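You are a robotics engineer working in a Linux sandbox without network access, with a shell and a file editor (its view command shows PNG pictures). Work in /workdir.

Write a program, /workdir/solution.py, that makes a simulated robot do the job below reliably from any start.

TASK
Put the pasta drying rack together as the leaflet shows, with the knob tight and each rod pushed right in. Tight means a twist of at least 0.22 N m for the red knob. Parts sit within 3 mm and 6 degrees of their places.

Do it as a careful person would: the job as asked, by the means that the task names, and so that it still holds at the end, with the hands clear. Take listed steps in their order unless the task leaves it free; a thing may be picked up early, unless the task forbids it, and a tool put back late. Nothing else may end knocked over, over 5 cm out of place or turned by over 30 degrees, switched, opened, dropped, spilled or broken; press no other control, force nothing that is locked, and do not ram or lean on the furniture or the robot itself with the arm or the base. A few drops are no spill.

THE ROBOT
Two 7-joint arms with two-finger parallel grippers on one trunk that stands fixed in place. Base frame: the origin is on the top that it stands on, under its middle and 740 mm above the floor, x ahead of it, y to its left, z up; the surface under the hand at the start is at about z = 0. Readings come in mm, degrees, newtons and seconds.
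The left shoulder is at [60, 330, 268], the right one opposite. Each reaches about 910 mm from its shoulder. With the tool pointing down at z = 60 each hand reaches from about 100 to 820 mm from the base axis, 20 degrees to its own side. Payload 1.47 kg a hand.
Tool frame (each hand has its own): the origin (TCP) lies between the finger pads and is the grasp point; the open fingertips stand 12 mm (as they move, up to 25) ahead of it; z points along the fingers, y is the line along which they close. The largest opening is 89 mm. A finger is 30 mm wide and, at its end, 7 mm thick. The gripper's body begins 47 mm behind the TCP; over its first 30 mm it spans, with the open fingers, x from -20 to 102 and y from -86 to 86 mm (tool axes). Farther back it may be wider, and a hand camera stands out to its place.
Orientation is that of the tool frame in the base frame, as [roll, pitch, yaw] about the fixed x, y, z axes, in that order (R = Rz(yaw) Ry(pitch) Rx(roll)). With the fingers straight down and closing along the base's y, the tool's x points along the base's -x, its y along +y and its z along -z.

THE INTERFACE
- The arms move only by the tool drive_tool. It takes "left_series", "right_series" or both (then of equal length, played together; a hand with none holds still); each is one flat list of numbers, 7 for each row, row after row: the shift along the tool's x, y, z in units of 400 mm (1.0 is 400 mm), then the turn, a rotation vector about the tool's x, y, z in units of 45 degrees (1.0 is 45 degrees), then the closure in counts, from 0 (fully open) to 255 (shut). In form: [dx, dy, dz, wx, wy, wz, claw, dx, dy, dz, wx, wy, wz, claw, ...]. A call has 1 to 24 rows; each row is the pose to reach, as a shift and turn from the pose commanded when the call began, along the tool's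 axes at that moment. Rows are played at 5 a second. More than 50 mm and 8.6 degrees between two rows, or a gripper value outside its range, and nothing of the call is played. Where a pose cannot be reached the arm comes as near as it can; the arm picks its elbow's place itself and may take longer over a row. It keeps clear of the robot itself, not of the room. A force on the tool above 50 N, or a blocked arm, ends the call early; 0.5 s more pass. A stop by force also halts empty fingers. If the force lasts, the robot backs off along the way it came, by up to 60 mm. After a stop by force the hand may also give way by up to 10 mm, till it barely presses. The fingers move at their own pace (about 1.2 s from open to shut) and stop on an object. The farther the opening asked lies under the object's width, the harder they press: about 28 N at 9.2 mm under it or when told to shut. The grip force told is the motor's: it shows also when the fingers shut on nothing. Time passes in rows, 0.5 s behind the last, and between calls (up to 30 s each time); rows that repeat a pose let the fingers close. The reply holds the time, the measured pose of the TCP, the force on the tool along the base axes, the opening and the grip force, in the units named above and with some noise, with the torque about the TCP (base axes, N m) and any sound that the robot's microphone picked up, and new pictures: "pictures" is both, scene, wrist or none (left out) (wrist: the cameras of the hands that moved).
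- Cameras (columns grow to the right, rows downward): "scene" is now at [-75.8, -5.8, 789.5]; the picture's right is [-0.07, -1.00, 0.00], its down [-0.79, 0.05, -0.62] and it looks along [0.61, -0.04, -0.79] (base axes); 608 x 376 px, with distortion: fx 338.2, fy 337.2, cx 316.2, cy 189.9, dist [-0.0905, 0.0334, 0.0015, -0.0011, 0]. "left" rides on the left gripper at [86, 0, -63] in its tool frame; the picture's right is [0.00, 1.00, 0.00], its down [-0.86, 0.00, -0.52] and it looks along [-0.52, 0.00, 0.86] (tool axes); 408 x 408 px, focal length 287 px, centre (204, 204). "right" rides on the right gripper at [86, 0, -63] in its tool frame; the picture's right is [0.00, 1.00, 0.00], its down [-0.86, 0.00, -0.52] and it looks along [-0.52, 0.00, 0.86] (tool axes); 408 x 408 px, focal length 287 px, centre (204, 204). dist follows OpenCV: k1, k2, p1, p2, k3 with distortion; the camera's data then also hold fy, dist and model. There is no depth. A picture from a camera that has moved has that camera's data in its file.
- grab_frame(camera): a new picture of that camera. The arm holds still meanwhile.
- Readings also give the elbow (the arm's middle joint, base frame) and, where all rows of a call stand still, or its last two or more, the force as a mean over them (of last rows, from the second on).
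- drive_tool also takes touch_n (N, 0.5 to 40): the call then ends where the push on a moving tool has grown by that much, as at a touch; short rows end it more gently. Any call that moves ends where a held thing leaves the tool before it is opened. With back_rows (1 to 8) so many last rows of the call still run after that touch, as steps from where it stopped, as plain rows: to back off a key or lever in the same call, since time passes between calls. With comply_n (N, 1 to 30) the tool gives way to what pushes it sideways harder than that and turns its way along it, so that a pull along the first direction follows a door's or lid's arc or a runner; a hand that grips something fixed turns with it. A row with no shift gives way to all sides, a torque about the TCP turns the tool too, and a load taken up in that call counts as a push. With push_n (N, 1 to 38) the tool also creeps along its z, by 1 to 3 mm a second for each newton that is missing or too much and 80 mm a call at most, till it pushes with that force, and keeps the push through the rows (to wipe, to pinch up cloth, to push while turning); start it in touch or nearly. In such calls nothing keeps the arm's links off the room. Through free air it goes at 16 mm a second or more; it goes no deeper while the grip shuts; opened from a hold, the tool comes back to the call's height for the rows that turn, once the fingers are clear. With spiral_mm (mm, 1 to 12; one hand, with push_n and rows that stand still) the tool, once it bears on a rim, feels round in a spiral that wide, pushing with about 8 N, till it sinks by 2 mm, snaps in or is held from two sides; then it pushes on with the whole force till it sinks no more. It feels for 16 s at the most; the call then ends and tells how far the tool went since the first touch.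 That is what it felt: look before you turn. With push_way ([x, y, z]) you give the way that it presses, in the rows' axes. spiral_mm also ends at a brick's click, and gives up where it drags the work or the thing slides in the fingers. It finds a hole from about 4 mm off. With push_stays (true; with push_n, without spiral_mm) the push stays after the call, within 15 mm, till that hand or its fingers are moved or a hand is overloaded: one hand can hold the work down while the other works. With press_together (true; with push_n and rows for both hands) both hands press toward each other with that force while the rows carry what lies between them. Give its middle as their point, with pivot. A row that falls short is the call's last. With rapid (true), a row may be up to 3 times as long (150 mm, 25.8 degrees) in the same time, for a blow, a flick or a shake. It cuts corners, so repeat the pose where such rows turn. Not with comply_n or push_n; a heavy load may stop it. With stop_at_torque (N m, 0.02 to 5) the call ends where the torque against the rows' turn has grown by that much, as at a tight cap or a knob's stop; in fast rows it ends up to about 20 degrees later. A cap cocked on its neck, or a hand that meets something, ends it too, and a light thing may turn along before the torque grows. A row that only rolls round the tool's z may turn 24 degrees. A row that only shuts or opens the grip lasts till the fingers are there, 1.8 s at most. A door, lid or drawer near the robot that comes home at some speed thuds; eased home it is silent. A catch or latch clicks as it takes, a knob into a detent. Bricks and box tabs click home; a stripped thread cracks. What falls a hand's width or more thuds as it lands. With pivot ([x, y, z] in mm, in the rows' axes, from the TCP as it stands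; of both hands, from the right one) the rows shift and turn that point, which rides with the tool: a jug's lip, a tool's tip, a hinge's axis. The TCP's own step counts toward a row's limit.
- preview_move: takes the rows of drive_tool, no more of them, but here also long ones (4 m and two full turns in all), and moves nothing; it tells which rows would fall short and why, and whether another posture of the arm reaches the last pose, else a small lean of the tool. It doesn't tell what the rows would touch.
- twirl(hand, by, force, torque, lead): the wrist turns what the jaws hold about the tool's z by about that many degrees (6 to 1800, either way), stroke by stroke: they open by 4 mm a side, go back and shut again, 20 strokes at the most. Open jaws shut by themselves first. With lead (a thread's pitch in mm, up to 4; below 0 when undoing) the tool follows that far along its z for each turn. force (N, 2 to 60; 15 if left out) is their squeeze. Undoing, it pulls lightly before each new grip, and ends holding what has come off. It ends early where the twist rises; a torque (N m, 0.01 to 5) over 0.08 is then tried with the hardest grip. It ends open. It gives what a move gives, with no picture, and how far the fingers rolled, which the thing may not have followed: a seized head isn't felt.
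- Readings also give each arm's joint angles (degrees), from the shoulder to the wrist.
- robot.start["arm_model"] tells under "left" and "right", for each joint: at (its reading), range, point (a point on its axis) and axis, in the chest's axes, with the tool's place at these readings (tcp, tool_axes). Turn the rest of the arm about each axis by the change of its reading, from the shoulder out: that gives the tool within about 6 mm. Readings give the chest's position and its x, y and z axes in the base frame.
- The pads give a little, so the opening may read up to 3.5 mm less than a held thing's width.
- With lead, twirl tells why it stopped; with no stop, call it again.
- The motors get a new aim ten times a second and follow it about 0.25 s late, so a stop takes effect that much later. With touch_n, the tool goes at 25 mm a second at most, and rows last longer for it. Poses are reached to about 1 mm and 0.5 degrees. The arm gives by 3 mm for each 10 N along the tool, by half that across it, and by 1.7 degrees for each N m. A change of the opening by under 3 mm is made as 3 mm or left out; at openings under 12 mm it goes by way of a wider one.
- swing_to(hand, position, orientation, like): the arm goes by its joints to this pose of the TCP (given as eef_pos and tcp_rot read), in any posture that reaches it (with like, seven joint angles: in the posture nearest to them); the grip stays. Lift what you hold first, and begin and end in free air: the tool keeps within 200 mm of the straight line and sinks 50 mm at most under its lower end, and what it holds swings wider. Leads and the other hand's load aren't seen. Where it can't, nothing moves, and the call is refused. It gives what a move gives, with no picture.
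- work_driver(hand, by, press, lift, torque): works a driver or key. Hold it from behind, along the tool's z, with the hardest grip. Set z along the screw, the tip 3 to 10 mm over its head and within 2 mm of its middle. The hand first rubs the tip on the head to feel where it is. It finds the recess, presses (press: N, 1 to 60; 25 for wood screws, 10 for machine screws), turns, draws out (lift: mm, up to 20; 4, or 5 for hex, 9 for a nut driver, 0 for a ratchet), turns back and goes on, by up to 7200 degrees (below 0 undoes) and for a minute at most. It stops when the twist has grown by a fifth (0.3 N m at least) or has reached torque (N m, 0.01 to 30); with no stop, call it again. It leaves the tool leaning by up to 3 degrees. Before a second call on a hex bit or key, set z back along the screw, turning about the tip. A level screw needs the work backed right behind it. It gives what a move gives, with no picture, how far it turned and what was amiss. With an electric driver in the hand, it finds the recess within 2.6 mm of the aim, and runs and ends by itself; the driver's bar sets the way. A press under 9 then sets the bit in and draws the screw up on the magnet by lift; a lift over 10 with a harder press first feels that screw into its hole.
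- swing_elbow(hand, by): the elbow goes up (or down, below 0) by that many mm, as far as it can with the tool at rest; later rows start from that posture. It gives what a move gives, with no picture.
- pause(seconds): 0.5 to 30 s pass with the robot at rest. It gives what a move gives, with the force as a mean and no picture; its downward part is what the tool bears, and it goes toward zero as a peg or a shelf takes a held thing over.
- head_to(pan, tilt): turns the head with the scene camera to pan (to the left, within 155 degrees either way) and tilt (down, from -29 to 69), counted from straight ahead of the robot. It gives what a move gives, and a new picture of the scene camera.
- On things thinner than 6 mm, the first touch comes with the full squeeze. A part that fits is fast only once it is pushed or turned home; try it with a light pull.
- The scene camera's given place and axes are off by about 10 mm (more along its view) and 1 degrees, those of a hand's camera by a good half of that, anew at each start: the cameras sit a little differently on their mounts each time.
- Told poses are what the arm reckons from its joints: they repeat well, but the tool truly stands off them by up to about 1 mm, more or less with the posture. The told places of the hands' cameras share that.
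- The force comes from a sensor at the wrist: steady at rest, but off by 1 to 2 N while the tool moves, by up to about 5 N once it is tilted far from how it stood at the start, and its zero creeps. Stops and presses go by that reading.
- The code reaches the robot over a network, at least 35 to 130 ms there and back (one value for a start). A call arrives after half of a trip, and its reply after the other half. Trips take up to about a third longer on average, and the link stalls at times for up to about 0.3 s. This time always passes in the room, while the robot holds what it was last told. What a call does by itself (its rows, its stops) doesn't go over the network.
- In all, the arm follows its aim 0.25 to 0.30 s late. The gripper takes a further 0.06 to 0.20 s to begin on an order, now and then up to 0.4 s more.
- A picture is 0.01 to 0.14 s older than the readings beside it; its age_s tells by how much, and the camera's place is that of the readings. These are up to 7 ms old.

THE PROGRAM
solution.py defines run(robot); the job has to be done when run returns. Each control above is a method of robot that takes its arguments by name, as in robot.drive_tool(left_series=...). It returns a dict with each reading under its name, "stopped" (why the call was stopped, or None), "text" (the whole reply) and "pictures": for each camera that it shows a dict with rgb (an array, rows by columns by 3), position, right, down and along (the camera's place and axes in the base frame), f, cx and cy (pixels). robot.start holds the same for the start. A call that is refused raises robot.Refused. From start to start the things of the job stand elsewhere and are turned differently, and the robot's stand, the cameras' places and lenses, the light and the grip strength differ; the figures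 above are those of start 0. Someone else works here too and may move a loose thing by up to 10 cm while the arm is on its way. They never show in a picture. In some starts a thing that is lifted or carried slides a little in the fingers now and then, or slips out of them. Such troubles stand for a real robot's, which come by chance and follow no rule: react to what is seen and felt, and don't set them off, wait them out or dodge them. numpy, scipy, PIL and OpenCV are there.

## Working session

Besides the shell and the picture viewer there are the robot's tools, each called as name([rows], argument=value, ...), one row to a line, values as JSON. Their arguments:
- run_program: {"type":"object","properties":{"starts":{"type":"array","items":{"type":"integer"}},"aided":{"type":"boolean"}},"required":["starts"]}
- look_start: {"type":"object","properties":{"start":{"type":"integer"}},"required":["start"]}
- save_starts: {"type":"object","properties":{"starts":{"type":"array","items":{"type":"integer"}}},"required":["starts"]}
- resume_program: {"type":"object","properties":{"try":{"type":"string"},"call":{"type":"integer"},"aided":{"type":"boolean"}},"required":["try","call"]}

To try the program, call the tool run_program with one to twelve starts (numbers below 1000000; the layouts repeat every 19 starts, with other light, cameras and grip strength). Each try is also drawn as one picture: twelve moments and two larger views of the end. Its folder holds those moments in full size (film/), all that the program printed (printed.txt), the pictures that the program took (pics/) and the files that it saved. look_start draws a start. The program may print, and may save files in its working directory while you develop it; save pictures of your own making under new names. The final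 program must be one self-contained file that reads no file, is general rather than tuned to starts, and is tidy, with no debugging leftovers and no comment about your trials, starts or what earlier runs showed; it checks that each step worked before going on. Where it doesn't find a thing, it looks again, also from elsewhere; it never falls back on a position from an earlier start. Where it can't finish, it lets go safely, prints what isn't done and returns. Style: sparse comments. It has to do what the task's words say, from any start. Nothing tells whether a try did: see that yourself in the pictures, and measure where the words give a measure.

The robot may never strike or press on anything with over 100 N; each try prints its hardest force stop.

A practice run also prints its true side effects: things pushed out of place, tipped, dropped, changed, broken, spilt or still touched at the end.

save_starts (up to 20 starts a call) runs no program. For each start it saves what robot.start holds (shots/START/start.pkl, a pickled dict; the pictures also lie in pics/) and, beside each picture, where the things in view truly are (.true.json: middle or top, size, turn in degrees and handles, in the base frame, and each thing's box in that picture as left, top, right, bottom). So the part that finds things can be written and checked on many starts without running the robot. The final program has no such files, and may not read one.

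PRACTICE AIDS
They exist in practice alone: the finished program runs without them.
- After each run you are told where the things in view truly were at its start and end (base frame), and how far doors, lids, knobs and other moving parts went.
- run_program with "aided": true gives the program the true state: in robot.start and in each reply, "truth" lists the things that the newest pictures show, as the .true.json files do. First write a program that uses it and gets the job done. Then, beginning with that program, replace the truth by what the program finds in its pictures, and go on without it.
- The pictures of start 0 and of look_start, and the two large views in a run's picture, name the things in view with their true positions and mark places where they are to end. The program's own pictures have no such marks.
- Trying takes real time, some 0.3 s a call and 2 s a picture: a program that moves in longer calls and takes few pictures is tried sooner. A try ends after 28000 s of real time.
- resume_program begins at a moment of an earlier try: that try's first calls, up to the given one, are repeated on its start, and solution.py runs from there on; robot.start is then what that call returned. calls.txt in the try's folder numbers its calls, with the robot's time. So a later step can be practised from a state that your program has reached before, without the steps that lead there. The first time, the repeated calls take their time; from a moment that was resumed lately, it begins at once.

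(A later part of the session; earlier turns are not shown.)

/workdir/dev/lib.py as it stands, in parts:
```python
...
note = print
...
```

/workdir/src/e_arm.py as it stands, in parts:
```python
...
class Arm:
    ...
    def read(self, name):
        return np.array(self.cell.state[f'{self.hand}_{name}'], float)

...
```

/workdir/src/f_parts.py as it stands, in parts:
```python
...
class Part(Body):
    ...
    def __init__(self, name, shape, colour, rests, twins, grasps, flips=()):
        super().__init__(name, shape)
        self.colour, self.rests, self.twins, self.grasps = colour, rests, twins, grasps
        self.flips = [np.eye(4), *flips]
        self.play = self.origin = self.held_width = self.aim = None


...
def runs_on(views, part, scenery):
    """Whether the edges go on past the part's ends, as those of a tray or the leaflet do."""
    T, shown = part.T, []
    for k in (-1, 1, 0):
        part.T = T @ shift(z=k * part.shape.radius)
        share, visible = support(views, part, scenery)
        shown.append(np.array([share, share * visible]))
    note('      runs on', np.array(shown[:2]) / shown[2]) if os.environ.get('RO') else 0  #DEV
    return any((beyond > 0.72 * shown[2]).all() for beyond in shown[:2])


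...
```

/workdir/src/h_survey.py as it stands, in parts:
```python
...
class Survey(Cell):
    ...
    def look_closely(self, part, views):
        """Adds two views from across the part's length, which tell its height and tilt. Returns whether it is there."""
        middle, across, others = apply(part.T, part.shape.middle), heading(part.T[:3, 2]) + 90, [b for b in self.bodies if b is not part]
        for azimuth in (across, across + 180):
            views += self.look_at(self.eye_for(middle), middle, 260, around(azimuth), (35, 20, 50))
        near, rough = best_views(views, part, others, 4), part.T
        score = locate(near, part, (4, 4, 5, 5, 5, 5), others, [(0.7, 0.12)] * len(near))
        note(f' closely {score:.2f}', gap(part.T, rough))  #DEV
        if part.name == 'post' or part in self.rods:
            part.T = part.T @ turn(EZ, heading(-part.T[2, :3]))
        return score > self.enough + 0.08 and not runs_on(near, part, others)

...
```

```bash
cd /workdir; cat src/g_grasp.py; cat dev/t_find.py; cat dev/t_fall.py
```

```text
# ---------------------------------------------------------------- grasps

# A part's grasps come in kinds, by opening and width; later kinds serve where the earlier ones don't.
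Grasp = namedtuple('Grasp', 'T width opening cost grazing', defaults=[False])


def grip(point, yaw, pitch, beyond, width, opening, cost=0.0):
    """A grasp with the fingertips beyond a point of the part. The camera's side heads along yaw and is raised by pitch."""
    T = shift(*point) @ turn(EZ, yaw) @ turn(EY, -pitch) @ turn(EX, 180) @ shift(z=beyond - finger_tip(width))
    return Grasp(T, width, opening, cost)


def pinch(point, yaw, pitch, below, width, opening, cost=0.0):
    """A grip from above that ends `below` the point. Pitched, it reaches there with the fingers' lower corners."""
    cos, sin = np.cos(np.radians(pitch)), abs(np.sin(np.radians(pitch)))
    tips = apply(turn(EZ, yaw), (np.sign(pitch) * cos * (15 - 2.5 / max(sin, 1 / 6)), 0, 15 * sin - below))
    return grip(point + tips, yaw, pitch, 0, width, opening, cost + abs(pitch) / 12)


def grazing(point, yaw, pitch, below, width, opening, cost=0.0):
    """A pinch for a thin part that has fallen: the fingers go on down till they touch what it lies on."""
    return pinch(point, yaw, pitch, below, width, opening, cost + 6)._replace(grazing=True)


def sideways(point, pitches, width, opening):
    """Grasps for a round part that has tipped over."""
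    return [grip(point, yaw, k * pitch, 8, width, opening, 4 + pitch / 12) for yaw in range(0, 360, 30) for pitch in pitches for k in (1, -1)]


def foot_grasps():
    """Beside the notch, with the camera over the hole."""
    return [pinch((44 * k, 0, 12), 90 + 90 * k, pitch, 8, 44, 62) for k in (1, -1) for pitch in (0, 15, -15, 30, -30)]


def post_grasps():
    """Across two flats of the shaft, slanted so that the post can be stood up."""
    grasps = []
    for height, beyond, opening, toll in ((32, 11, 36, 0), (32, 4, 30, 2), (60, 4, 30, 3)):
        for slant, cost in ((45, 0), (55, 0.3), (65, 1), (80, 3), (100, 5), (120, 6)):
            grasps += [grip((0, 0, POST_SHOULDER + height), yaw, k * slant, beyond, 15.2, opening, cost + toll + (k < 0))
                       for yaw in range(0, 360, 90) for k in (1, -1)]
    return grasps


def hub_grasps():
    grasps = [pinch((0, 0, 32), yaw, pitch, 5, 34, 56, pitch != 0) for yaw in range(0, 360, 15) for pitch in (0, 25, -25, 40, -40)]
    grasps += [pinch((0, 0, 13), yaw, pitch, 9, 72, OPEN, 4) for yaw in range(0, 360, 30) for pitch in (0, 25, -25, 45, -45)]
    return grasps + sideways((0, 0, 13), (70, 115), 72, OPEN)


def collar_grasps():
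    grasps = [pinch((0, 0, 8), yaw, pitch, 5, 34, 56) for yaw in range(0, 360, 15) for pitch in (0, 15, -15, 30, -30, 45)]
    return grasps + sideways((0, 0, 16), (70,), 34, 56)


def washer_grasps():
    grasps = [pinch((0, 0, 0), yaw, pitch, 3, 34, 52) for yaw in range(0, 360, 30) for pitch in (0, 15, -15, 30, -30)]
    return grasps + [grazing((0, 0, 1), yaw, pitch, -1, 34, 44) for yaw in range(0, 360, 30) for pitch in (0, 20, -20, 40)]


def knob_grasps():
    grasps = [pinch((0, 0, 20), yaw, pitch, 9, 34, 56, 2 * (pitch != 0)) for yaw in range(0, 360, 30) for pitch in (0, 25, -25, 45, -45)]
    return grasps + sideways((0, 0, 21), (70, 115), 34, 56)


def rod_grasps():
    """For a rod that lies with its x down: on the half that stays outside, short of the rail, or wherever there is room."""
    grasps = [pinch((16 - pitch / 3, 0, 0), 0, pitch, 9, 10, 26) for pitch in (0, -20, 20)]
    grasps += [grazing((x, 0, 0), yaw, pitch, 2.5, 10, 22, abs(x - 16) / 15)
               for x in (0, 16, 35, 58) for yaw in (0, 180) for pitch in (0, 20, -20, 40, -40, 60)]
    grasps += [g._replace(T=turn(EX, roll) @ g.T, opening=18) for g in grasps[3:] for roll in (0, 25, -25, 50, -50)]
    return [g._replace(T=turn(EY, -90) @ g.T) for g in grasps]


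# The other hand's holds on the rack, in the post's frame: on the pale hub's rim, or over knob, washer and boss.
SIDE_HOLDS = [grip((0, 0, POST_SHOULDER + 13), yaw, pitch, 14, 72, OPEN, cost)
              for yaw in range(0, 360, 20) for pitch, cost in ((85, 0), (70, 0.3), (-85, 0), (-70, 0.3))]
TOP_HOLDS = [grip((0, 0, 258), yaw, pitch, beyond, 34, 56, abs(pitch) / 60)
             for yaw in range(0, 360, 30) for pitch, beyond in ((0, 15), (25, 9.5), (-25, 9.5), (-45, 6))]
"""t_find.py run : replays the first search after each loss, against the truth"""
from lib import *
import lib, re
lib.note=print if os.environ.get('RO') else lambda *a:None
N={'post':'rack post','collar':'red collar','washer':'brass washer','knob':'red knob'}
for d in sorted(glob.glob('/workdir/runs/'+sys.argv[1])):
    cp=None
    for l in open(d+'/notes.txt'):
        m=re.match(r'\[(\d+) v(\d+)\] MISHAP',l)
        if m: cp=m[1]
        m=re.match(r'\[\d+ v(\d+)\] find (.*) at \[(.*?)\] (\d\.\d\d)',l)
        if not m or not cp or sys.argv[2] not in m[2]: continue
        n,name,spot=int(m[1]),m[2],np.array(m[3].split(),float)
        job=job_from(f'{d}/cp_m{cp}.pkl'); cp=None; part=job.parts[name]
        _,vs=load(d,(n-2,n-1),job)
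        for nm,T,h in vs[-1].rec['bodies']:
            if nm in job.parts: job.parts[nm].T=T
        t0=time.process_time()
        s=search(part,vs,Ground(vs,[spot-260,spot+260],2,[b for b in job.bodies if b.seat is None],job.trays),job.bodies)
        p=apply(part.T,part.shape.middle); tr=[t for v in vs for t in v.rec['state']['truth'] if t['name']==('drying rod' if 'rod' in name else N.get(name,name))]
        e=min((p-t['centre'] for t in tr),key=np.linalg.norm) if tr else None
        print(d[-2:],n,name,m[4],f'{s:.2f}',*([p.round(),'err',e.round()] if s else []),f'{time.process_time()-t0:.0f}s',flush=True)
"""t_fall.py name n : share of random resting poses from which the part can be taken"""
from lib import *
import lib
lib.note=lambda *a:None
name=sys.argv[1]; N=int(sys.argv[2]); rng=np.random.default_rng(5); res={}
steps={s.part:k for k,s in enumerate(STACK)}
for n in range(N):
    run=rng.choice(['30','31','33','35','36','37'])
    step=rng.integers(11,19) if name=='rod' else steps[name]+2
    job=job_from(f'/workdir/runs/036_start{run}/cp_{step:02d}.pkl')
    part=[r for r in job.rods if r.seat is None][0] if name=='rod' else job.parts[name]
    others=[b for b in job.bodies if b is not part]
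    pts=np.concatenate([apply(b.T,b.shape.skin) for b in others]); low=pts[pts[:,2]<45]; tree=cKDTree(low[:,:2]); tree3=cKDTree(pts[pts[:,2]>11])
    while 1:
        s=rng.choice([0.,rng.uniform()]); c=job.rack[0].T[:2,3]*(1-s)+part.T[:2,3]*s+rng.normal(size=2)*90; yaw=rng.uniform(0,360)
        if apply(inv(job.leaflet.T),(*c,0))[0]<20 or c[0]>720: continue
        if name=='rod':
            t=np.linspace(-73,73,37); u=np.array([np.cos(np.radians(yaw)),np.sin(np.radians(yaw))])
            h=np.array([max([0]+list(low[k,2])) for k in tree.query_ball_point(c+t[:,None]*u,5.7)])
            sl=np.linspace(-.5,.5,201); z=(h-sl[:,None]*t).max(1); k=z.argmin()
            part.T=upright(*c,z[k]+5,yaw)@turn(EY,90-np.degrees(np.arctan(sl[k]))); r=0
            if abs(sl[k])>0.3 or tree3.query(apply(part.T,[(0,0,z) for z in t]))[0].min()<4.5: continue
            break
        r=rng.integers(len(part.rests)); 
        if r==0 and name in('post','washer'): continue
        T=upright(*c,0,yaw)@part.rests[r][0]; P=apply(T,part.shape.skin); f=floor_at(P,job.trays)
        if f.min()!=f.max(): continue
        part.T=shift(z=f.max())@T
        if tree3.query(apply(part.T,part.shape.skin))[0].min()>4: break
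    if name=='rod':
        hub,bore=job.parts[BORES[step-11][0]],BORES[step-11][1]; seats=[hub.T@bore@s for s in spins(12)]; away=55*(hub.T@bore)[:3,2]
    else:
        st=STACK[steps[name]]; seats=[shift(z=st.drop)@job.parts[st.base].T@st.seat@t for t in part.twins]; away=(st.clear+40-st.drop)*EZ
    t0=time.process_time(); ways=sorted(sum((job.ways_to_take(a,part,seats,away) for a in job.arms.values()),[]),key=lambda w:w.cost)
    res.setdefault(r,[]).append(bool(ways))
    if len(sys.argv)>3 or not ways:
        loc=apply(inv(job.rack[0].T),part.T[:3,3])
        print(run,step,'rest',r,part.T[:3,3].round(),'from rack',loc[:2].round(),f'{heading((inv(job.rack[0].T)@part.T)[:3,2]):.0f} lean {lean(part.T):.0f}',len(ways),ways and f'{ways[0].cost:.1f} g{ways[0].grasp.cost:.1f}',f'{time.process_time()-t0:.1f}s')
print(name,{r:f'{sum(v)}/{len(v)}' for r,v in res.items()})
```

```bash
cd /workdir; python3 - <<'E'
import re
p='src/f_parts.py'; s=open(p).read()
s=s.replace("""    note('      runs on', np.array(shown[:2]) / shown[2]) if os.environ.get('RO') else 0  #DEV
""","")
s=s.replace("""        self.play = self.origin = self.held_width = self.aim = None
""","""        self.slender = name == 'post' or name.startswith('rod')
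        self.play = self.origin = self.held_width = self.aim = None
""")
s=s.replace('''    """Whether the edges go on past the part's ends, as those of a tray or the leaflet do."""
''','''    """Whether the edges go on past a slender part's ends, as those of a tray or the leaflet do."""
    if not part.slender:
        return False
''')
open(p,'w').write(s)
p='src/h_survey.py'; s=open(p).read()
s=s.replace("        if part.name == 'post' or part in self.rods:\n","        if part.slender:\n")
open(p,'w').write(s)
E
ls dev; cat dev/lib.py | head -70; cat dev/dry.py
```

```text
armfit.py
base.py
build.py
cache
dry.py
eng.py
finds.py
leaf.pkl
lg.py
lib.py
m1.py
m2.py
m3.py
m4.py
measure.py
mkcp.py
ov.py
rec.py
replay.py
rodtrace.py
sheet.py
show.py
swivel.py
swivel2.py
t1.py
t2.py
t_cal.py
t_col.py
t_dbg.py
t_fall.py
t_find.py
t_leaf.py
t_meas.py
t_ref.py
t_ref2.py
t_ref3.py
t_rods.py
t_row.py
t_sw.py
t_tray.py
yawtrace.py
"""from lib import *  : loads all of src into this namespace, with helpers for offline work"""
import glob, pickle, sys, json, time, os
for _f in sorted(glob.glob('/workdir/src/[a-y]_*.py')):
    exec(compile(open(_f).read(), _f, 'exec'))
np.set_printoptions(precision=2, suppress=True, linewidth=200)
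note = print
class FakeRobot:
    class Refused(Exception): pass
    def __init__(s, start): s.start = start
def shot(i): return pickle.load(open(f'/workdir/shots/{i}/start.pkl', 'rb'))
def truth(i):
    seen = {}
    for c in ['scene', 'left', 'right']:
        for t in json.load(open(f'/workdir/shots/{i}/pics/000_{c}.true.json'))['things']: seen[(t['name'], tuple(t['centre']))] = t
    return list(seen.values())
def paint(view, bodies, scenery=(), sc=2, camera=None):
    im = cv2.resize(np.ascontiguousarray(view.rgb[..., ::-1]), None, fx=sc, fy=sc, interpolation=cv2.INTER_CUBIC)
    for k, b in enumerate(bodies):
        P = view.edges(b, scenery, camera)[0]
        for p in (view.project(P, camera)[0] + .5) * sc - .5: cv2.circle(im, tuple(np.round(p * 8).astype(int)), 8, [(0, 255, 0), (255, 255, 0), (255, 0, 255), (0, 255, 255)][k % 4], -1, cv2.LINE_AA, 3)
    return im
def mosaic(ims, cols, out='/tmp/s.png'):
    h = max(i.shape[0] for i in ims); w = max(i.shape[1] for i in ims)
    W = np.zeros(((len(ims) + cols - 1) // cols * h, cols * w, 3), np.uint8)
    for k, im in enumerate(ims): W[k // cols * h:k // cols * h + im.shape[0], k % cols * w:k % cols * w + im.shape[1]] = im
    cv2.imwrite(out, W)
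def rundir(i):
    return sorted(d for d in glob.glob(f'/workdir/runs/00[678]_start{i}'))[-1]
def load(d, numbers=None, cell=None, start=None):
    """views recorded in a run folder"""
    out = []
    for f in sorted(glob.glob(d + '/v*.pkl')):
        n = int(f[-7:-4])
        if numbers is not None and n not in numbers: continue
        r = pickle.load(open(f, 'rb'))
        if cell is None:
            cell = Cell(FakeRobot(shot(int(d.split('start')[-1].split('_')[0].strip('/')) % 19) if start is None else start))
        cell.state.update(r['state']); cell.mounts.update(r['mounts'])
        v = cell.view(r['picture'], r['hand']); v.rec = r; v.number = n; out.append(v)
    return cell, out
def bgr(v): return np.ascontiguousarray(v.rgb[..., ::-1])
def run_truth(vs):
    seen = {}
    for v in vs:
        for t in v.rec['state'].get('truth', []): seen[(t['name'], tuple(t['centre']))] = t
    return list(seen.values())
def survey_data(i):
    c,vs=load(rundir(i)); m,T=pickle.load(open(f'/workdir/dev/cache/cal{i}.pkl','rb'))
    c.mounts.update(m)
    for v in vs[1:]: v.camera=v.tools[v.hand]@m[v.hand]
    return c,vs,T
def ortho(v,xs,ys,z):
    P=np.dstack([*np.meshgrid(xs,ys,indexing='ij'),np.full((len(xs),len(ys)),z)])
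    uv,ins=v.project(P)
    return cv2.remap(bgr(v),uv.astype(np.float32),None,cv2.INTER_CUBIC)*ins[...,None].astype(np.uint8)
def job_from(path, cls=None, start=None):
    """an offline job from a checkpoint"""
    ns = globals()
    if 'restore' not in ns:
        src = open('/workdir/dev/rec.py').read()
        exec(src[src.index('_PROPS ='):src.index('class _Enough')], ns); ns['_calls'] = [0]
    d = pickle.load(open(path, 'rb'))
    n = int(path.split('start')[-1].split('/')[0].split('_')[0]) % 19
    return restore(cls or Builder, FakeRobot({**shot(n), **d['state']}), d)
"""kinematic dry run with stubbed vision: dry.py layouts..."""
from lib import *
import lib, inspect as _i, traceback
VERB = os.environ.get("V"); lib._pk = pickle
class Dry:
    class Refused(Exception): pass
    def __init__(s, job): s.job = job; s.n = 0; s.swing = 0
    def setq(s, arm, q):
        T = arm.chain.tcp(q)[0]; st = s.job.state
        st[f'{arm.hand}_joint angles'] = list(q); st[f'{arm.hand}_eef_pos'] = T[:3, 3]; st[f'{arm.hand}_tcp_rot'] = Rotation.from_matrix(T[:3, :3]).as_euler('xyz', degrees=True)
    def swing_to(s, hand, position, orientation, like):
        s.n += 1; arm = s.job.arms[hand]; s.swing += np.abs(arm.q - like).max(); s.setq(arm, np.array(like)); return {'stopped': None}
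    def drive_tool(s, touch_n=None, **k):
        s.n += 1; fr = {f.function: f.frame.f_locals for f in _i.stack(0)}; stopped = None
        for hand, arm in s.job.arms.items():
            if f'{hand}_series' not in k: continue
            rows = np.reshape(k[f'{hand}_series'], (-1, 7)); T0, q = arm.T, arm.q
            assert len(rows) <= 24
            d = np.diff(np.r_[np.zeros((1, 7)), rows], axis=0); assert np.linalg.norm(d[:, :3], axis=1).max() * 400 <= 50 and np.linalg.norm(d[:, 3:6], axis=1).max() * 45 <= 8.6
            if touch_n and 'slide_both' in fr: rows = rows[:int(len(rows) * 0.45)]; stopped = 'touch'
            elif touch_n == 4 and 'insert' in fr and 'sinks' in fr: rows = rows[:int(len(rows) * 0.55)]; stopped = 'touch'
            elif touch_n == 3 and 'put_down' in fr: rows = rows[:int(len(rows) * 0.67)]; stopped = 'touch'
            for r in rows:
                q, ok = arm.chain.solve(T0 @ nudge(np.eye(4), np.r_[r[:3] * 400, r[3:6] * 45]), q); q = q[0]
                if not ok[0]: print('   short in', list(fr)[3:8]); break
            s.setq(arm, q); w = OPEN * (1 - rows[-1, 6] / 255)
            if rows[-1, 6] == 255:
                w = fr['take']['grasp'].width if 'take' in fr and 'goal' in fr['take'] else fr['take_hold']['hold'].width if 'hold' in fr.get('take_hold', {}) else 0 if 'press_home' in fr else arm.width
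            s.job.state[f'{hand}_width'] = w
        return {'stopped': stopped}
    def twirl(s, **k): return {'stopped': 'rose to the torque'}
lib.locate = lambda *a, **k: 0.8
lib.fit = lambda views, doubts, *a, **k: {b: Support(0.8, 50) for b in doubts}
lib.support = lambda *a: Support(0.8, 50)
import types
Cell.look = lambda self, hand: types.SimpleNamespace(camera=np.eye(4))
lib.hunt = lambda views, body, *a, **k: [body.T]
KEEP = ('take', ' watch', 'site') if not os.environ.get('ALL') else ('',)
lib.note = lambda *a: print('  ', *a) if VERB and a[0].startswith(KEEP) else None
def begin(job, name):
    if VERB: print('==', name, job.robot.n, f'{time.process_time():.0f}')
    job.now = name
    if not job.dither:
        lib._calls[0] = job.robot.n; os.makedirs(f'/tmp/dry/start{job.layout}', exist_ok=True); os.chdir(f'/tmp/dry/start{job.layout}'); lib.checkpoint(job, f'{len(job.done):02d}')
def mishap_note(job):
    e = sys.exc_info()[1]; print('   MISHAP', job.now, repr(e), ' < '.join(f.name for f in traceback.extract_tb(e.__traceback__)[::-1]), flush=True)
lib.begin, lib.mishap_note = begin, mishap_note
Builder.find_again = lambda self, part: self.add(part)
def dry(i, step=1):
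    job = job_from(f'/workdir/dev/cache/start{i}/cp_01.pkl' if step == 1 else f'/tmp/dry/start{i}/cp_{step:02d}.pkl'); job.robot = Dry(job); job.layout = i
    for a in job.arms.values(): job.robot.setq(a, a.q)
    return job
if __name__ == '__main__':
  for arg in sys.argv[1:]:
    job = dry(*map(int, arg.split(':'))); i = job.layout; t0 = time.process_time()
    try: job.build()
    except Failed as e: print('   FAILED', e)
    job.clear_away()
    print(i, 'left', len(job.pending()), 'calls', job.robot.n, 'swing', int(job.robot.swing), f'cpu {time.process_time() - t0:.0f} rss {__import__("resource").getrusage(0).ru_maxrss >> 10}', 'site', job.rack[0].T[:2, 3], f'{heading(job.rack[0].T[:3, 0]):.0f}', flush=True)
```

```bash
cd /workdir; cat src/i_handle.py
```

```text
# ---------------------------------------------------------------- taking and placing

HOVER = 65.0
IN_HAND, SLID = (1.5, 0.5, 1.5, 1.0, 2.5, 1.5), (5, 0.7, 5, 1.5, 9, 2)
RACK_DOUBT = (2.5, 2.5, 0.8, 0.3, 0.3, 2)
Way = namedtuple('Way', 'cost grasp track lying')


class Handler(Survey):
    """Takes parts, carries them and feels them into their places."""

    @property
    def rack(self):
        """The mounted parts but for the rods, each after its base."""
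        return [part for part in self.parts.values() if part.seat is not None and part not in self.rods]

    def reach_costs(self, arm, part, grasps, seats, away):
        """For each grasp, the least cost of holding the part at one of the seats and away from it."""
        tools = [seat @ g.T for g in grasps for seat in seats]
        room = arm.room(gripper_balls(grasps[0].width + 8, grasps[0].width), [part], [])
        costs = np.full(len(grasps), np.inf)
        for cost, k, _ in arm.postures([[shift(*away) @ T, T] for T in tools], np.zeros(len(tools)), room, 1.0, 0)[::-1]:
            costs[k // len(seats)] = cost
        return costs

    def ways_to_take(self, arm, part, seats, away):
        """The ways of taking the part so that it can be brought to a seat, best first."""
        ways = []
        for kind in dict.fromkeys((g.opening, g.width) for g in part.grasps):
            picks = [(g, part.T @ flip) for g in part.grasps for flip in part.flips]
            picks = [(g, T) for g, T in picks if (g.opening, g.width) == kind and (T @ g.T)[2, 2] < -0.3]
            if not picks or (ways and self.dither < 3):
                continue
            routes = [[T @ g.T @ shift(z=-HOVER), T @ g.T, shift(z=40) @ T @ g.T] for g, T in picks]
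            options = arm.postures(routes, [g.cost for g, _ in picks], arm.room(gripper_balls(*kind), [part], []), 1.0, 0.5)
            numbers = list(dict.fromkeys(k for _, k, _ in options))[:40]
            if numbers:
                later = dict(zip(numbers, self.reach_costs(arm, part, [picks[k][0] for k in numbers], seats, away)))
                ways += [Way(cost + later[k], picks[k][0], track, picks[k][1]) for cost, k, track in options if later.get(k, np.inf) < np.inf]
        return sorted(ways, key=lambda way: way.cost)

    def take(self, choices, seats, away):
        """Picks up a part by the best of the choices (arm, part), a fallen part first. Returns the arm."""
        for arm in self.arms.values():
            if arm.load:
                return arm
        plans = [(arm, part, self.ways_to_take(arm, part, seats, away)) for arm, part in choices]
        plans = [plan for plan in plans if plan[2]]
        if not plans:
            raise Failed(f'the {choices[0][1].name} cannot be reached')
        arm, part, ways = min(plans, key=lambda p: (p[1].origin is None, p[2][0].cost + p[0].distance(p[1]) / 100))
        arm.make_room(ways)
        arm.open_to(ways[0].grasp.opening)
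        way = arm.follow(ways)
        grasp, part.T = way.grasp, way.lying
        if grasp.opening != ways[0].grasp.opening:
            arm.open_to(grasp.opening)
        score = locate([self.look(arm.hand)], part, (1.5, 1.5, 0.6, 1, 1, 2), self.bodies, tries=600)
        note(f'take {part.name}: {arm.hand} cost {way.cost:.1f} w{grasp.width} tilt {180 - lean(arm.T):.0f} seen {score:.2f}', gap(part.T, way.lying))  #DEV
        if score < self.enough:
            raise self.lose(part)
        goal = part.T @ grasp.T
        arm.drive(goal @ shift(z=-45))
        blocked = arm.drive(goal, 5, touch_n=5) and apart(arm.T, goal)[0] > 2.5
        if blocked or not self.still_there(arm, part):
            note('touched on the way', blocked, gap(arm.T, goal))  #DEV
            arm.drive(goal @ shift(z=-HOVER))
            raise self.lose(part)
        if grasp.grazing:
            arm.slide(-5 * EZ, 1, touch_n=3)
            note(' grazed', bool(self.state['stopped']), gap(arm.T, goal), arm.force)  #DEV
            if arm.force[2] > 10:
                arm.slide(2.5 * EZ)
        arm.open_to(0)
        part.origin, part.T, part.hand, part.held_width = part.T, inv(arm.T) @ part.T, arm.hand, grasp.width
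        arm.check_hold()
        arm.slide(40 * EZ, 10)
        if self.see_load(arm, [self.look(arm.hand)]) < self.enough - 0.05:
            arm.slide(-40 * EZ, 5, touch_n=4)
            arm.let_go()
            raise self.lose(part)
        return arm

    def still_there(self, arm, part):
        """Whether the part lies between the open fingers as planned."""
        planned = part.T
        score = locate([self.look(arm.hand)], part, (1.2, 1.2, 0.6, 1, 1, 1.5), self.bodies, tries=400)
        note(f' between the fingers {score:.2f}', gap(part.T, planned))  #DEV
        return score > self.enough - 0.05 and apart(part.T, planned)[0] < 5

    def see_load(self, arm, views):
        """Finds the held part in the fingers, where it may have slid. Returns the share of its edges found."""
        part, before, found = arm.load, arm.load.T, []
        for doubt, tries, toll in ((IN_HAND, 1000, 0), (SLID, 5000, 0.05)):
            part.T = before
            found.append((locate(views, part, doubt, self.bodies, tries=tries) - toll, part.T))
        score, part.T = max(found, key=lambda f: f[0])
        note(f' width {arm.width} in hand {found[0][0]:.2f} {found[1][0]:.2f}', gap(part.T, before))  #DEV
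        return score

    def bring(self, arm, seats, heights):
        """Carries the part to above the seat that suits the arm best. Returns that seat's number and the postures."""
        routes = [[shift(z=z) @ seat @ inv(arm.load.T) for z in heights] for seat in seats]
        room = arm.room(gripper_balls(arm.width + 8, arm.width), other=[])
        options = arm.postures(routes, np.zeros(len(routes)), room, -1.0)
        arm.make_room(options)
        return arm.follow(options)[1:]

    def put_down(self, arm, places):
        part = arm.load
        place = places[self.bring(arm, places, (45, 3))[0]]
        self.see_load(arm, [self.look(arm.hand)])
        if not arm.drive(shift(z=12) @ place @ inv(part.T), 6, touch_n=5):
            arm.slide(-18 * EZ, 2, touch_n=3)
        note(' put down', gap(part.at(self.tools), place))  #DEV
        arm.let_go()

    def blurs(self, arm, poses, track, spot, axis, also=()):
        """For each pose of this arm: how unsure the offset of the other hand's load from the axis would be left.

        The pictures from that pose, from the poses in `also` and from the other hand count."""
        holder, across = arm.other, np.eye(3) - np.outer(axis, axis)
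        groups = [holder.load], [b for b in self.rack if np.linalg.norm(apply(b.T, b.shape.middle) - spot) < b.shape.radius + 50]
        tools = {**self.tools, holder.hand: holder.chain.tcp(track[1])[0]}

        def sharpness(hand, T):
            sight = Sight(HAND_LENS, T @ HAND_CAMERA, hand, {**tools, hand: T}, *self.screens(hand, {**tools, hand: T}, False))
            return np.array([sum(sight.sharpness(b, self.bodies, spot) for b in group) for group in groups])

        known = sharpness(holder.hand, tools[holder.hand]) + sum(sharpness(arm.hand, T) for T in also) + 0.2 * np.eye(3)
        return [np.trace(across @ np.linalg.inv(known + sharpness(arm.hand, T)).sum(0)) for T in poses]

    def watch(self, arm, spot, track, axis=EZ, also=()):
        """Brings this arm's camera to where it best shows the other's load at the spot."""
        slants = [(tilt, roll) for tilt in (12, 30, 50, 70) for roll in (0, 180)] + [(85, 0)]
        ways = [(distance, azimuth, *slant) for distance in (180, 250) for azimuth in range(0, 360, 20) for slant in slants]
        poses = [gaze(spot, *way) for way in ways]
        arm.open_to(OPEN)
        options = arm.postures([[T] for T in poses], np.zeros(len(ways)), arm.room(other=track), 10, 0.3)[:300]
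        numbers = list({option[1] for option in options})
        blur = dict(zip(numbers, self.blurs(arm, [poses[k] for k in numbers], track, spot, axis, also)))
        _, k, _ = arm.follow(sorted(options, key=lambda option: option[0] + 4 * np.log(blur[option[1]])))
        note(f' watch {ways[k]} blur {np.sqrt(blur[k]):.2f}')  #DEV

    def both(self, arm):
        return [self.look(arm.hand), self.look(arm.other.hand)]

    def measure(self, views, extra=None):
        """Fits the rack, and any extra bodies (body: doubt), to the views. Returns the supports.

        The fit starts once from the told cameras and once from where each view by itself shows the rack."""
        foot, rack, results = self.rack[0], {part: part.play for part in self.rack}, []
        doubts, slacks = {**rack, **(extra or {})}, [(0.25, 0.08)] + [(1.0, 0.15)] * (len(views) - 1)
        before = {b: b.T for b in doubts}  #DEV
        places, level = {part: part.place for part in rack}, {foot: upright(*foot.T[:3, 3], heading(foot.T[:3, 0]))}
        moves = [foot.T @ inv(hunt([view], foot, RACK_DOUBT, self.bodies, 1500, 1, self.rack[1:])[0]) for view in views]
        for cameras in ([view.camera for view in views], [move @ view.camera for move, view in zip(moves, views)]):
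            for part, place in places.items():
                part.place = place
            shares, visible = np.array(list(fit(views, rack, self.bodies, slacks, (4, 3), level, starts=cameras).values())).T
            results.append((shares @ visible / max(visible.sum(), 1), cameras, {part: part.place for part in rack}))
        score, cameras, places = max(results, key=lambda result: result[0])
        for part, place in places.items():
            part.place = place
        found = fit(views, doubts, self.bodies, slacks, (4, 3, 2), level, starts=cameras)
        note(f'   {"/".join(f"{r[0]:.2f}" for r in results)}/{visible.sum():.0f}:', ' '.join(f'{b.name[:4]} {found[b].share:.2f}' for b in doubts), *[gap(b.T, before[b]) for b in (self.rack[-1], *(extra or ()))][:3])  #DEV
        if score <= 0.42:
            raise Failed('the rack is not where it was')
        return found

    def line_up(self, arm, goal, earlier=()):
        """Brings the held part to the pose that `goal` gives for the rack as last seen, looking again after each move."""
        part, score = arm.load, 0
        for _ in range(5):
            views = [*self.both(arm), *earlier]
            if support(views, part, self.bodies).share < max(score - 0.15, 0.3) or not score:
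                if self.see_load(arm, views) < self.enough - 0.12:
                    self.put_down(arm, [part.origin])
                    raise self.lose(part)
            score = self.measure(views, {part: IN_HAND})[part].share
            if apart(goal(), part.at(self.tools))[0] < 1.8:
                break
            arm.drive(goal() @ inv(part.T), 10)

    def feel_in(self, arm, mouth, point, depth, fit_within, push, dabs):
        """Dabs the held part round the pose where it begins to engage, along its z, till it sinks in by the depth."""
        goal, out, steady = mouth @ inv(arm.load.T), mouth[:3, 2], arm.other.T
        point = apply(arm.load.T, point)
        places = np.mgrid[-3:3.1:0.2, -3:3.1:0.2].reshape(2, -1).T @ mouth[:3, :2].T
        belief = 1 / (1 + (places ** 2).sum(1) / 1.5) ** 2
        near = np.exp(-((places[:, None] - places) ** 2).sum(2) / 0.4)
        scale = fit_within / 0.6
        for _ in range(dabs):
            arm.settle(shift(*(scale * places[(near @ belief).argmax()] + 3 * out)) @ goal, out, point, fit_within / 2)
            aim = apply(arm.T, point) - apply(goal, point)
            if not arm.slide(-(3 + depth) * out, 1.4, touch_n=push):
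                return True
            reached = (apply(arm.T, point) - apply(goal, point)) @ out
            note(f'  dab at {reached:.1f}', np.cross(out, np.cross(aim, out)), arm.force, gap(arm.other.T, steady)[:3])  #DEV
            if reached < -1.2 - depth / 4:
                return True
            belief *= 1 - 0.9 * np.exp(-(np.cross(places - aim / scale, out) ** 2).sum(1) ** 2 / 0.2)
            arm.slide(max(4 - reached, 4) * out)
            if apart(arm.other.T, steady)[0] > 1:
                arm.other.drive(steady)
        arm.slide(15 * out, 10)
        return False

    def team_up(self, arm, options, holds, costs, skip, sweeps=(0,)):
        """The arm goes to its best option that leaves the other a hold on the rack while its wrist rolls by the sweeps.

        Returns the option's number and postures, and the other arm's options."""
        aide, post, plans = arm.other, self.parts['post'], []
        routes = [[post.T @ g.T @ shift(z=-HOVER), post.T @ g.T] for g in holds]
        tool = gripper_balls(holds[0].opening, holds[0].width)
        for cost, k, track in options:
            if len(plans) < 8 and sum(plan[1] == k for plan in plans) < 2:
                taken = [q + sweep * np.eye(7)[6] for q in track for sweep in sweeps]
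                helps = aide.postures(routes, costs, aide.room(tool, skip, taken), 5, 0.3)
                if helps:
                    plans.append((cost + helps[0][0], k, track, helps))
        plans.sort(key=lambda plan: plan[0])
        arm.make_room(plans)
        return arm.follow(plans)[1:]

    def take_hold(self, arm, options, holds, earlier):
        """Grips the rack by one of the holds. The earlier view helps to find it."""
        post = self.parts['post']
        arm.open_to(holds[0].opening)
        hold = holds[arm.follow(options)[1]]
        note(' team', arm.other.T[:3, 2], 'aide', arm.T[:3, 2], f'{heading(arm.T[:3, 0]):.0f}')  #DEV
        self.measure([self.look(arm.hand), earlier])
        stopped = arm.drive(post.T @ hold.T, 5, touch_n=4)
        if not stopped:
            arm.settle(post.T @ hold.T, -arm.T[:3, 2], within=0.5)
            arm.open_to(0)
        note(' hold', stopped, arm.width, arm.force)  #DEV
        if stopped or abs(arm.width - hold.width) > 4:
            arm.let_go()
            raise Failed('the rack could not be held')

    # -------- after a mishap

    def view_rack(self):
        free = [arm for arm in self.arms.values() if not arm.load]
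        spot, views = apply(self.rack[0].T, (0, 0, 150 if len(self.rack) > 2 else 20)), []
        for arm, aside in zip(free * 2, (50, 50 if len(free) > 1 else 125)):
            views += self.look_at(arm, spot, 320, around(self.ahead - arm.chain.side * aside), (55, 40, 70))
        return views

    def find_rack(self):
        """Looks at the rack from two sides, and searches for it if it has moved. Returns the views."""
        foot, old, views = self.rack[0], self.rack[0].T, self.view_rack()
        try:
            self.measure(views)
        except Failed:
            foot.T = old
            self.find_again(foot)
            foot.T = min((foot.T @ spin for spin in spins(4)), key=lambda T: apart(T, old)[1])
            views = self.view_rack()
            self.measure(views)
        return views

    def find_part(self, part, views):
        """Looks for a lost part in or over the seat that it was meant for, and on the table."""
        last, best = part.T, (0.45, None)
        if part.aim and np.linalg.norm((last - part.aim[0].T @ part.aim[1])[:3, 3]) < part.aim[2] + 70:
            base, seat, run = part.aim
            for z in np.arange(0, run + 4, 8):
                part.T = base.T @ seat @ shift(z=z)
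                score = locate(views, part, (2, 2, 3, 3, 3, 3 if part in self.rods else 25), self.bodies, [(1, 0.15)] * len(views), 2000)
                best = max(best, (score, part.T), key=lambda b: b[0])
            note(f'{part.name} on the rack {best[0]:.2f}', *([] if best[1] is None else [gap(best[1], base.T @ seat)]))  #DEV
        if best[0] < 0.68:
            try:
                part.T = last
                return self.find_again(part)
            except Failed:
                if best[1] is None:
                    raise
        part.T = best[1]
        self.add(part)

    def recover(self):
        for arm in self.arms.values():
            if not arm.load and arm.claw == 255:
                arm.let_go()
        views = self.find_rack() if self.rack else []
        for part in self.parts.values():
            if part not in self.bodies:
                self.find_part(part, views)
```

```bash
cd /workdir; cat src/j_build.py src/z_run.py
```

```text
# ---------------------------------------------------------------- the leaflet's steps

# Heights over the seat: where the part is clear of the rack, where its hole or tenon engages, where it is let go
# and up to where it counts as on. The play is how far it may sit off its seat.
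Fit = namedtuple('Fit', 'part base seat clear entry drop proud play')
LOOSE, CLAMPED = (0.35, 0.35, 0.3, 0.2, 0.2, 2.5), (0.15, 0.15, 0.15, 0.05, 0.05, 0.5)
STACK = [
    Fit('arched foot', 'notched foot', turn(EZ, 90), 12, 12, 0, 2.5, (0.5, 0.5, 0.2, 0.1, 0.1, 1)),
    Fit('post', 'arched foot', shift(z=1), 23, 23, 0, 2.5, (0.4, 0.4, 0.3, 0.4, 0.4, 1.5)),
    Fit('pale hub', 'post', shift(z=160), 107.5, 91.3, 12, 2.5, LOOSE),
    Fit('collar', 'post', shift(z=198), 69.5, 53.3, 2, 2.5, LOOSE),
    Fit('dark hub', 'post', shift(z=214), 53.5, 37.3, 0, 2.5, LOOSE),
    Fit('washer', 'post', shift(z=252), 15.5, 15.5, 3.5, 2.5, LOOSE),
    Fit('knob', 'post', shift(z=254.5), 13, 13, 5, 9.5, (0.3, 0.3, 4, 0.5, 0.5, 3))]
# Where the rods belong, opposite ones in turn.
BORES = [(hub, turn(EZ, first + 90 * k) @ shift(HUB_R - BORE_DEPTH + ROD_HALF, 0, BORE_Z) @ turn(EY, 90))
         for hub, first in FIRST_BORE.items() for k in (0, 2, 1, 3)]
DROOP = shift(z=-65) @ turn(EY, 2) @ shift(z=65)
IN_BORE = (1.5, 3.5, 3, 2.5, 1, 0.01)
TWIST, PROUD = 0.3, 2.4


class Builder(Handler):
    """Puts the rack together."""

    def __init__(self, robot):
        super().__init__(robot)
        self.done, self.filled = set(), {}

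    def either_arm(self, part):
        return [(arm, part) for arm in self.arms.values()]

    def choose_site(self):
        """Where on the table the crossed feet have most room, near the middle of both arms' reach."""
        foot = self.parts['notched foot']
        things = [b for b in self.bodies if b is not foot and b not in self.trays]
        points = np.concatenate([apply(b.T, b.shape.skin) for b in things])
        tree = cKDTree(points[points[:, 2] < 60, :2])
        rim = np.array([(x, y, 0) for x in np.linspace(-110, 110, 9) for y in (-22, 0, 22)])
        rim = np.r_[rim, apply(turn(EZ, 90), rim)]
        centres = apply(self.leaflet.T, [(x, y, 0) for x in range(160, 280, 6) for y in range(-240, 240, 3)]) * [1, 1, 0]
        best = []
        for yaw in range(0, 90, 3):
            points = centres[:, None] + apply(turn(EZ, yaw), rim)
            free = tree.query(points[..., :2], distance_upper_bound=60)[0] - 15
            for tray in self.trays:
                free = np.minimum(free, (np.abs(apply(inv(tray.T), points)[..., :2]) - TRAY_HALF).max(-1))
            cost = 8 * np.exp(-free.min(1) / 6) + np.linalg.norm(centres - (475, 30, 0), axis=1) / 60
            best.append((cost.min(), upright(*centres[cost.argmin()], yaw)))
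        note('site', min(best, key=lambda b: b[0])[1][:2, 3], heading(min(best, key=lambda b: b[0])[1][:3, 0]), min(b[0] for b in best))  #DEV
        return min(best, key=lambda b: b[0])[1]

    def set_foot(self):
        foot, site = self.parts['notched foot'], self.choose_site()
        places = [site @ spin for spin in spins(4)]
        arm = self.take(self.either_arm(foot), places, 45 * EZ)
        self.put_down(arm, places)
        foot.T = upright(*foot.T[:2, 3], 0, heading(foot.T[:3, 0]))
        score = locate([self.look(arm.hand)], foot, (2, 2, 0.5, 0.05, 0.05, 2), self.bodies, tries=600)
        note(f' foot {score:.2f}', foot.T[:3, 3])  #DEV
        if score < 0.5:
            raise self.lose(foot)
        foot.seat, foot.play = np.eye(4), (1.5, 1.5, 0.3, 0.05, 0.05, 1)

    def sits(self, step):
        part = self.parts[step.part]
        off = inv(self.parts[step.base].T @ step.seat) @ part.T
        return not part.hand and np.hypot(*off[:2, 3]) < 2.5 and abs(off[2, 3]) < step.proud and lean(off) < 4

    def lower_on(self, step):
        """Sets a part on its base from above."""
        part, base = self.parts[step.part], self.parts[step.base]
        seats = [step.seat @ twin for twin in part.twins]
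        arm = self.take(self.either_arm(part), [shift(z=step.drop) @ base.T @ s for s in seats], (step.clear + 40 - step.drop) * EZ)
        k, track = self.bring(arm, [base.T @ s for s in seats], (step.clear + 40, step.clear + 6, step.drop))

        def lifted(height):
            return shift(z=height) @ base.T @ seats[k] @ turn(EZ, twist)

        def height():
            return (part.at(self.tools) - lifted(0))[2, 3]

        def sinks():
            for _ in range(3):
                arm.slide((step.drop - 1.5 - height()) * EZ, 2.5, touch_n=4)
                note(' down', bool(self.state['stopped']), gap(part.at(self.tools), lifted(0)), arm.force)  #DEV
                if height() < step.drop + 5.5:
                    return True
            if height() < step.entry - 20:
                return True
            arm.slide((step.clear + 6 - height()) * EZ, 5)
            return False

        self.watch(arm.other, apply(base.T @ step.seat, (0, 0, step.entry + 5)), track)
        for twist in (0, 2.5, -2.5):
            self.line_up(arm, lambda: lifted(step.clear + 6))
            if self.feel_in(arm, lifted(step.entry), (0, 0, 0), min(6, step.entry - step.drop - 4.5), 0.6, 3, 6) and sinks():
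                break
        else:
            raise Failed(f'the {part.name} does not go on')
        arm.let_go()
        if step.part != 'knob':
            part.T = lifted(0)
        if self.measure(self.both(arm), {part: (1, 1, 3, 2, 2, 3)})[part].share < 0.36:
            raise self.lose(part)

    def fit_part(self, number):
        step = STACK[number]
        part, base = self.parts[step.part], self.parts[step.base]
        part.aim = base, step.seat, step.clear
        if not self.sits(step):
            self.lower_on(step)
        note(' off', gap(inv(base.T @ step.seat) @ part.T, np.eye(4)))  #DEV
        if not self.sits(step):
            raise self.lose(part)
        part.mount(base, min((step.seat @ twin for twin in part.twins), key=lambda s: apart(base.T @ s, part.T)[1]))
        part.play = step.play

    def tighten(self):
        """One hand holds the pale hub while the other screws the knob down."""
        knob, post = self.parts['knob'], self.parts['post']
        arm = min(self.arms.values(), key=lambda a: a.distance(knob) + 100 * (a.hand == 'left'))

        def tools():
            return [post.T @ shift(z=knob.place[2, 3]) @ pinch((0, 0, 20), yaw, 0, 9, 34, 46).T for yaw in range(0, 360, 20)]

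        arm.open_to(56)
        options = arm.postures([[T @ shift(z=-HOVER), T] for T in tools()], np.zeros(18), arm.room(skip=self.rack, other=[]), 5, 0.3)
        options.sort(key=lambda option: option[0] + abs(option[2][0][6]) / 40)
        k, _, helps = self.team_up(arm, options, SIDE_HOLDS, [g.cost for g in SIDE_HOLDS], [self.parts['pale hub']], range(0, 360, 30))
        self.take_hold(arm.other, helps, SIDE_HOLDS, self.look(arm.hand))
        self.measure(self.both(arm))
        if arm.drive(tools()[k], 5, touch_n=4):
            arm.let_go()
            raise Failed('the knob could not be gripped')
        arm.settle(tools()[k], EZ)
        arm.open_to(46)
        for _ in range(8):
            stopped = self.call('twirl', hand=arm.hand, by=900, force=15, torque=TWIST, lead=1.0)['stopped'] or ''
            note(' twirl', stopped, self.state.get('fingers rolled'), f'{(arm.T - tools()[k])[2, 3]:.1f}', arm.width, arm.force)  #DEV
            if 'rose to the torque' in stopped:
                break
        arm.let_go()
        views, knob.place = self.both(arm), knob.seat
        locate(views, knob, knob.play, self.bodies)
        self.measure(views)
        note(' knob', gap(knob.place, knob.seat))  #DEV
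        arm.other.let_go(-HOVER * arm.other.T[:3, 2])
        if 'rose to the torque' not in stopped or (knob.place - knob.seat)[2, 3] > 3:
            raise Failed('the knob does not get tight')
        knob.play = LOOSE

    def fix_stack(self):
        """Measures how the hubs ended up turned. The tight knob now keeps all that is on the post in place."""
        views = self.find_rack()
        for name in FIRST_BORE:
            score = locate(views, self.parts[name], (0.3, 0.3, 0.3, 0.2, 0.2, 4), self.bodies, [(0.5, 0.1)] * len(views), 300)
            note(f' {name} {score:.2f}', gap(self.parts[name].place, self.parts[name].seat))  #DEV
        self.measure(views)
        for part in self.rack[2:]:
            part.seat = part.place
        for part in self.rack[3:]:
            part.play = CLAMPED

    def rod_choices(self):
        """The arm that is nearer to the rods leaves the other those it can reach. Either may take one that has fallen."""
        loose = [rod for rod in self.rods if rod.seat is None]
        far = max(self.arms.values(), key=lambda a: a.distance(loose[0]))
        loose.sort(key=far.distance)
        fallen = [choice for rod in loose if rod.origin is not None for choice in self.either_arm(rod)]
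        return list(dict.fromkeys([(far, loose[0]), (far.other, loose[-1]), *fallen]))

    def insert(self, hub, bore):
        """One hand holds the rack by its top while the other slides a rod into the bore."""
        post, seats, out = self.parts['post'], [bore @ spin for spin in spins(12)], (hub.T @ bore)[:3, 2]
        arm = self.take(self.rod_choices(), [hub.T @ s for s in seats], 55 * out)
        rod, aide, mouth = arm.load, arm.other, apply(hub.T @ bore, (0, 0, -50))
        rod.aim = hub, bore @ DROOP, BORE_DEPTH - 6
        tools = [hub.T @ s @ inv(rod.T) for s in seats]
        routes = [[shift(*55 * out) @ T, shift(*28 * out) @ T, T, T @ shift(z=-50)] for T in tools]
        options = arm.postures(routes, [1.5 * (1 + T[2, 2]) for T in tools], arm.room(gripper_balls(24, 10), other=[]), 5, 0.3)
        if not options:
            self.put_down(arm, [rod.origin])
            raise self.lose(rod)
        costs = [g.cost for g in TOP_HOLDS] + 2 * np.log(self.blurs(aide, [post.T @ g.T for g in TOP_HOLDS], options[0][2], mouth, out))
        k, track, helps = self.team_up(arm, options, TOP_HOLDS, costs, [*self.rack, *self.filled.values(), rod])
        self.watch(aide, mouth, track, out, [post.T @ TOP_HOLDS[helps[0][1]].T])
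        views = self.both(arm)
        self.see_load(arm, views)
        self.measure(views, {rod: IN_HAND})
        self.take_hold(aide, helps, TOP_HOLDS, views[1])

        def drawn(length):
            return hub.T @ seats[k] @ shift(z=length)

        def proud():
            return (inv(drawn(0)) @ rod.at(self.tools))[2, 3]

        def sinks():
            for push in (4, 8, 12):
                stopped = arm.slide(-(max(proud(), 0) + 9) * out, 1.4, touch_n=push)
                felt = proud()  #DEV
                self.measure(self.both(arm), {rod: IN_HAND})
                note(f' in {bool(stopped)} felt {felt:.1f}', apply(inv(drawn(0)) @ rod.at(self.tools), (0, 0, -ROD_HALF)) + ROD_HALF * EZ, arm.force)  #DEV
                if stopped and proud() < 2:
                    return True
            if proud() < BORE_DEPTH / 3:
                return True
            arm.slide((BORE_DEPTH + 10 - proud()) * out, 5)
            return False

        for _ in range(3):
            self.line_up(arm, lambda: drawn(BORE_DEPTH + 7), views[1:])
            if self.feel_in(arm, drawn(BORE_DEPTH), (0, 0, -ROD_HALF), 12, 1.3, 6, 3) and sinks():
                break
        else:
            raise Failed('a rod does not go in')
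        place = bore @ DROOP @ shift(z=max(proud(), 0))
        arm.drive(hub.T @ bore @ DROOP @ inv(hub.T @ bore) @ arm.T, 1.5, touch_n=3)
        note(' drooped', bool(self.state['stopped']), arm.force)  #DEV
        arm.let_go()
        rod.T = hub.T @ place
        score = locate(self.both(arm), rod, (2, 2, 1.5, 1, 1, 1.5), self.bodies, [(1, 0.15)] * 2, 600)
        note(f' rod {score:.2f}')  #DEV
        aide.let_go()
        if score < 0.4:
            raise self.lose(rod)
        return rod

    def fit_rod(self, number):
        hub, bore = self.parts[BORES[number][0]], BORES[number][1]
        tips = {rod: apply(inv(hub.T @ bore) @ rod.T, (0, 0, -ROD_HALF)) + ROD_HALF * EZ for rod in self.rods if not rod.hand}
        rod = next((r for r, tip in tips.items() if np.hypot(*tip[:2]) < 4 and abs(tip[2]) < BORE_DEPTH - 4), None) or self.insert(hub, bore)
        rod.mount(hub, bore @ DROOP)
        note(' sits', gap(inv(bore) @ rod.place, np.eye(4)))  #DEV
        self.filled[number] = rod

    def pressing(self, rod):
        """The way out along a rod, how far it stands proud, and tool poses with the edge of the shut fingers at its end."""
        home = rod.base.T @ rod.seat
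        out, end = unit(home[:3, 2] * [1, 1, 0]), apply(rod.T, ROD_HALF * EZ)
        poses = [shift(*end) @ turn(out, roll) @ grip(15 * out, heading(out) + side, 0, 14, 0, 0).T for side in (0, 180) for roll in (0, 25, -25)]
        return out, (end - apply(home, ROD_HALF * EZ)) @ out, poses

    def press_home(self, pair):
        """Both hands push two opposite rods to the bottom of their bores at once."""
        arms, ends, outs, ways = list(self.arms.values()), {}, {}, {}

        def options(arm, rod, other):
            out, _, poses = self.pressing(rod)
            routes = [[shift(*(12 * out + 45 * EZ)) @ T, shift(*12 * out) @ T, shift(*-10 * out) @ T] for T in poses]
            return arm.postures(routes, [0, 1, 1] * 2, arm.room(gripper_balls(0), [rod], other), 5, 0.3)

        def cost(rods):
            return sum(min((option[0] for option in options(arm, rod, [])), default=99) for arm, rod in zip(arms, rods))

        for arm, rod, other in zip(arms, min(pair, pair[::-1], key=cost), ([], None)):
            outs[arm], proud, poses = self.pressing(rod)
            ways[arm] = -(18 + proud) * outs[arm]
            arm.open_to(0)
            choices = options(arm, rod, other)
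            if other is not None:
                arm.make_room(choices)
            ends[arm] = shift(*8 * outs[arm]) @ poses[arm.follow(choices)[1]]
        if any(arm.drive(ends[arm], 5, touch_n=4) for arm in arms):
            raise Failed('the way to the end of a rod is blocked')
        stopped = self.slide_both(ways, 1.4, touch_n=6)
        span = sum(apply(arm.T, (0, 0, finger_tip(0) - 14)) @ outs[arm] for arm in arms)
        note(f' pressed {bool(stopped)} span {span:.1f}', [a.force for a in arms])  #DEV
        self.slide_both({arm: 12 * out for arm, out in outs.items()}, 3)
        self.slide_both({arm: 45 * EZ for arm in arms}, 15)
        for arm in arms:
            arm.open_to(OPEN)
        if not stopped or span > 2 * (HUB_R - BORE_DEPTH + 2 * ROD_HALF + 15) + 5:
            raise Failed('two rods do not go right in')

    def see_rods(self):
        """Measures the rack and its rods. One that is gone from its bore has to be put in again."""
        views = self.find_rack()
        for number, rod in self.filled.items():
            if locate(views, rod, IN_BORE, self.bodies, [(0.5, 0.1)] * len(views), 1000) < 0.4:
                rod.place, rod.base, rod.seat = rod.T, None, None
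                self.done.remove((self.fit_rod, number))
                del self.filled[number]
                raise self.lose(rod)
        self.measure(views, dict.fromkeys(self.rods, IN_BORE))
        note(' final', np.array([self.pressing(rod)[1] for rod in self.filled.values()]))  #DEV

    def inspect(self):
        self.see_rods()
        for k in range(0, len(BORES), 2):
            pair = self.filled[k], self.filled[k + 1]
            if max(self.pressing(rod)[1] for rod in pair) > PROUD:
                self.press_home(pair)
                self.see_rods()

    def pending(self):
        """The steps that are not done, in the leaflet's order: name, and method with arguments."""
        steps = [('finding the parts', (self.survey,)), ('placing the notched foot', (self.set_foot,))]
        steps += [(f'fitting the {step.part}', (self.fit_part, k)) for k, step in enumerate(STACK)]
        steps += [('tightening the knob', (self.tighten,)), ('finding the bores', (self.fix_stack,))]
        steps += [(f'putting in rod {k + 1}', (self.fit_rod, k)) for k in range(len(BORES))]
        steps.append(('making sure that all rods are right in', (self.inspect,)))
        return [step for step in steps if step[1] not in self.done]

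    def build(self):
        """Does the steps in turn. After a mishap it looks round and tries again, a little differently."""
        mishaps, troubled = Counter(), False
        while self.pending():
            name, step = self.pending()[0]
            self.dither = 1.5 * mishaps[name]
            begin(self, name)  #DEV
            try:
                if (self.survey,) in self.done and (troubled or not set(self.parts.values()) <= set(self.bodies)):
                    self.recover()
                troubled = False
                step[0](*step[1:])
                self.done.add(step)
            except (Failed, self.robot.Refused):
                mishap_note(self)  #DEV
                mishaps[name] += 1
                troubled = True
                if mishaps[name] > 6:
                    raise

    def clear_away(self):
        """Sets down what is still held and takes both hands away from the rack."""
        troubles, self.dither = (Failed, self.robot.Refused), 0.0
        for arm in self.arms.values():
            with suppress(*troubles):
                if not arm.load and arm.claw == 255:
                    arm.let_go()
        for arm in self.arms.values():
            with suppress(*troubles):
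                if arm.load:
                    self.put_down(arm, [arm.load.origin])
            with suppress(*troubles):
                if arm.load:
                    arm.slide(-arm.T[2, 3] * EZ, 5, touch_n=3)
                    arm.let_go()
            with suppress(*troubles):
                arm.park()
def run(robot):
    job = Builder(robot)
    job = dev_job(job)  #DEV
    try:
        job.build()
        print('The rack is together, with the knob tight and all eight rods pushed in.')
    except (Failed, robot.Refused) as reason:
        print(f'Stopped, because {reason}. Not done: {", ".join(name for name, _ in job.pending())}.')
    finally:
        job.clear_away()
```

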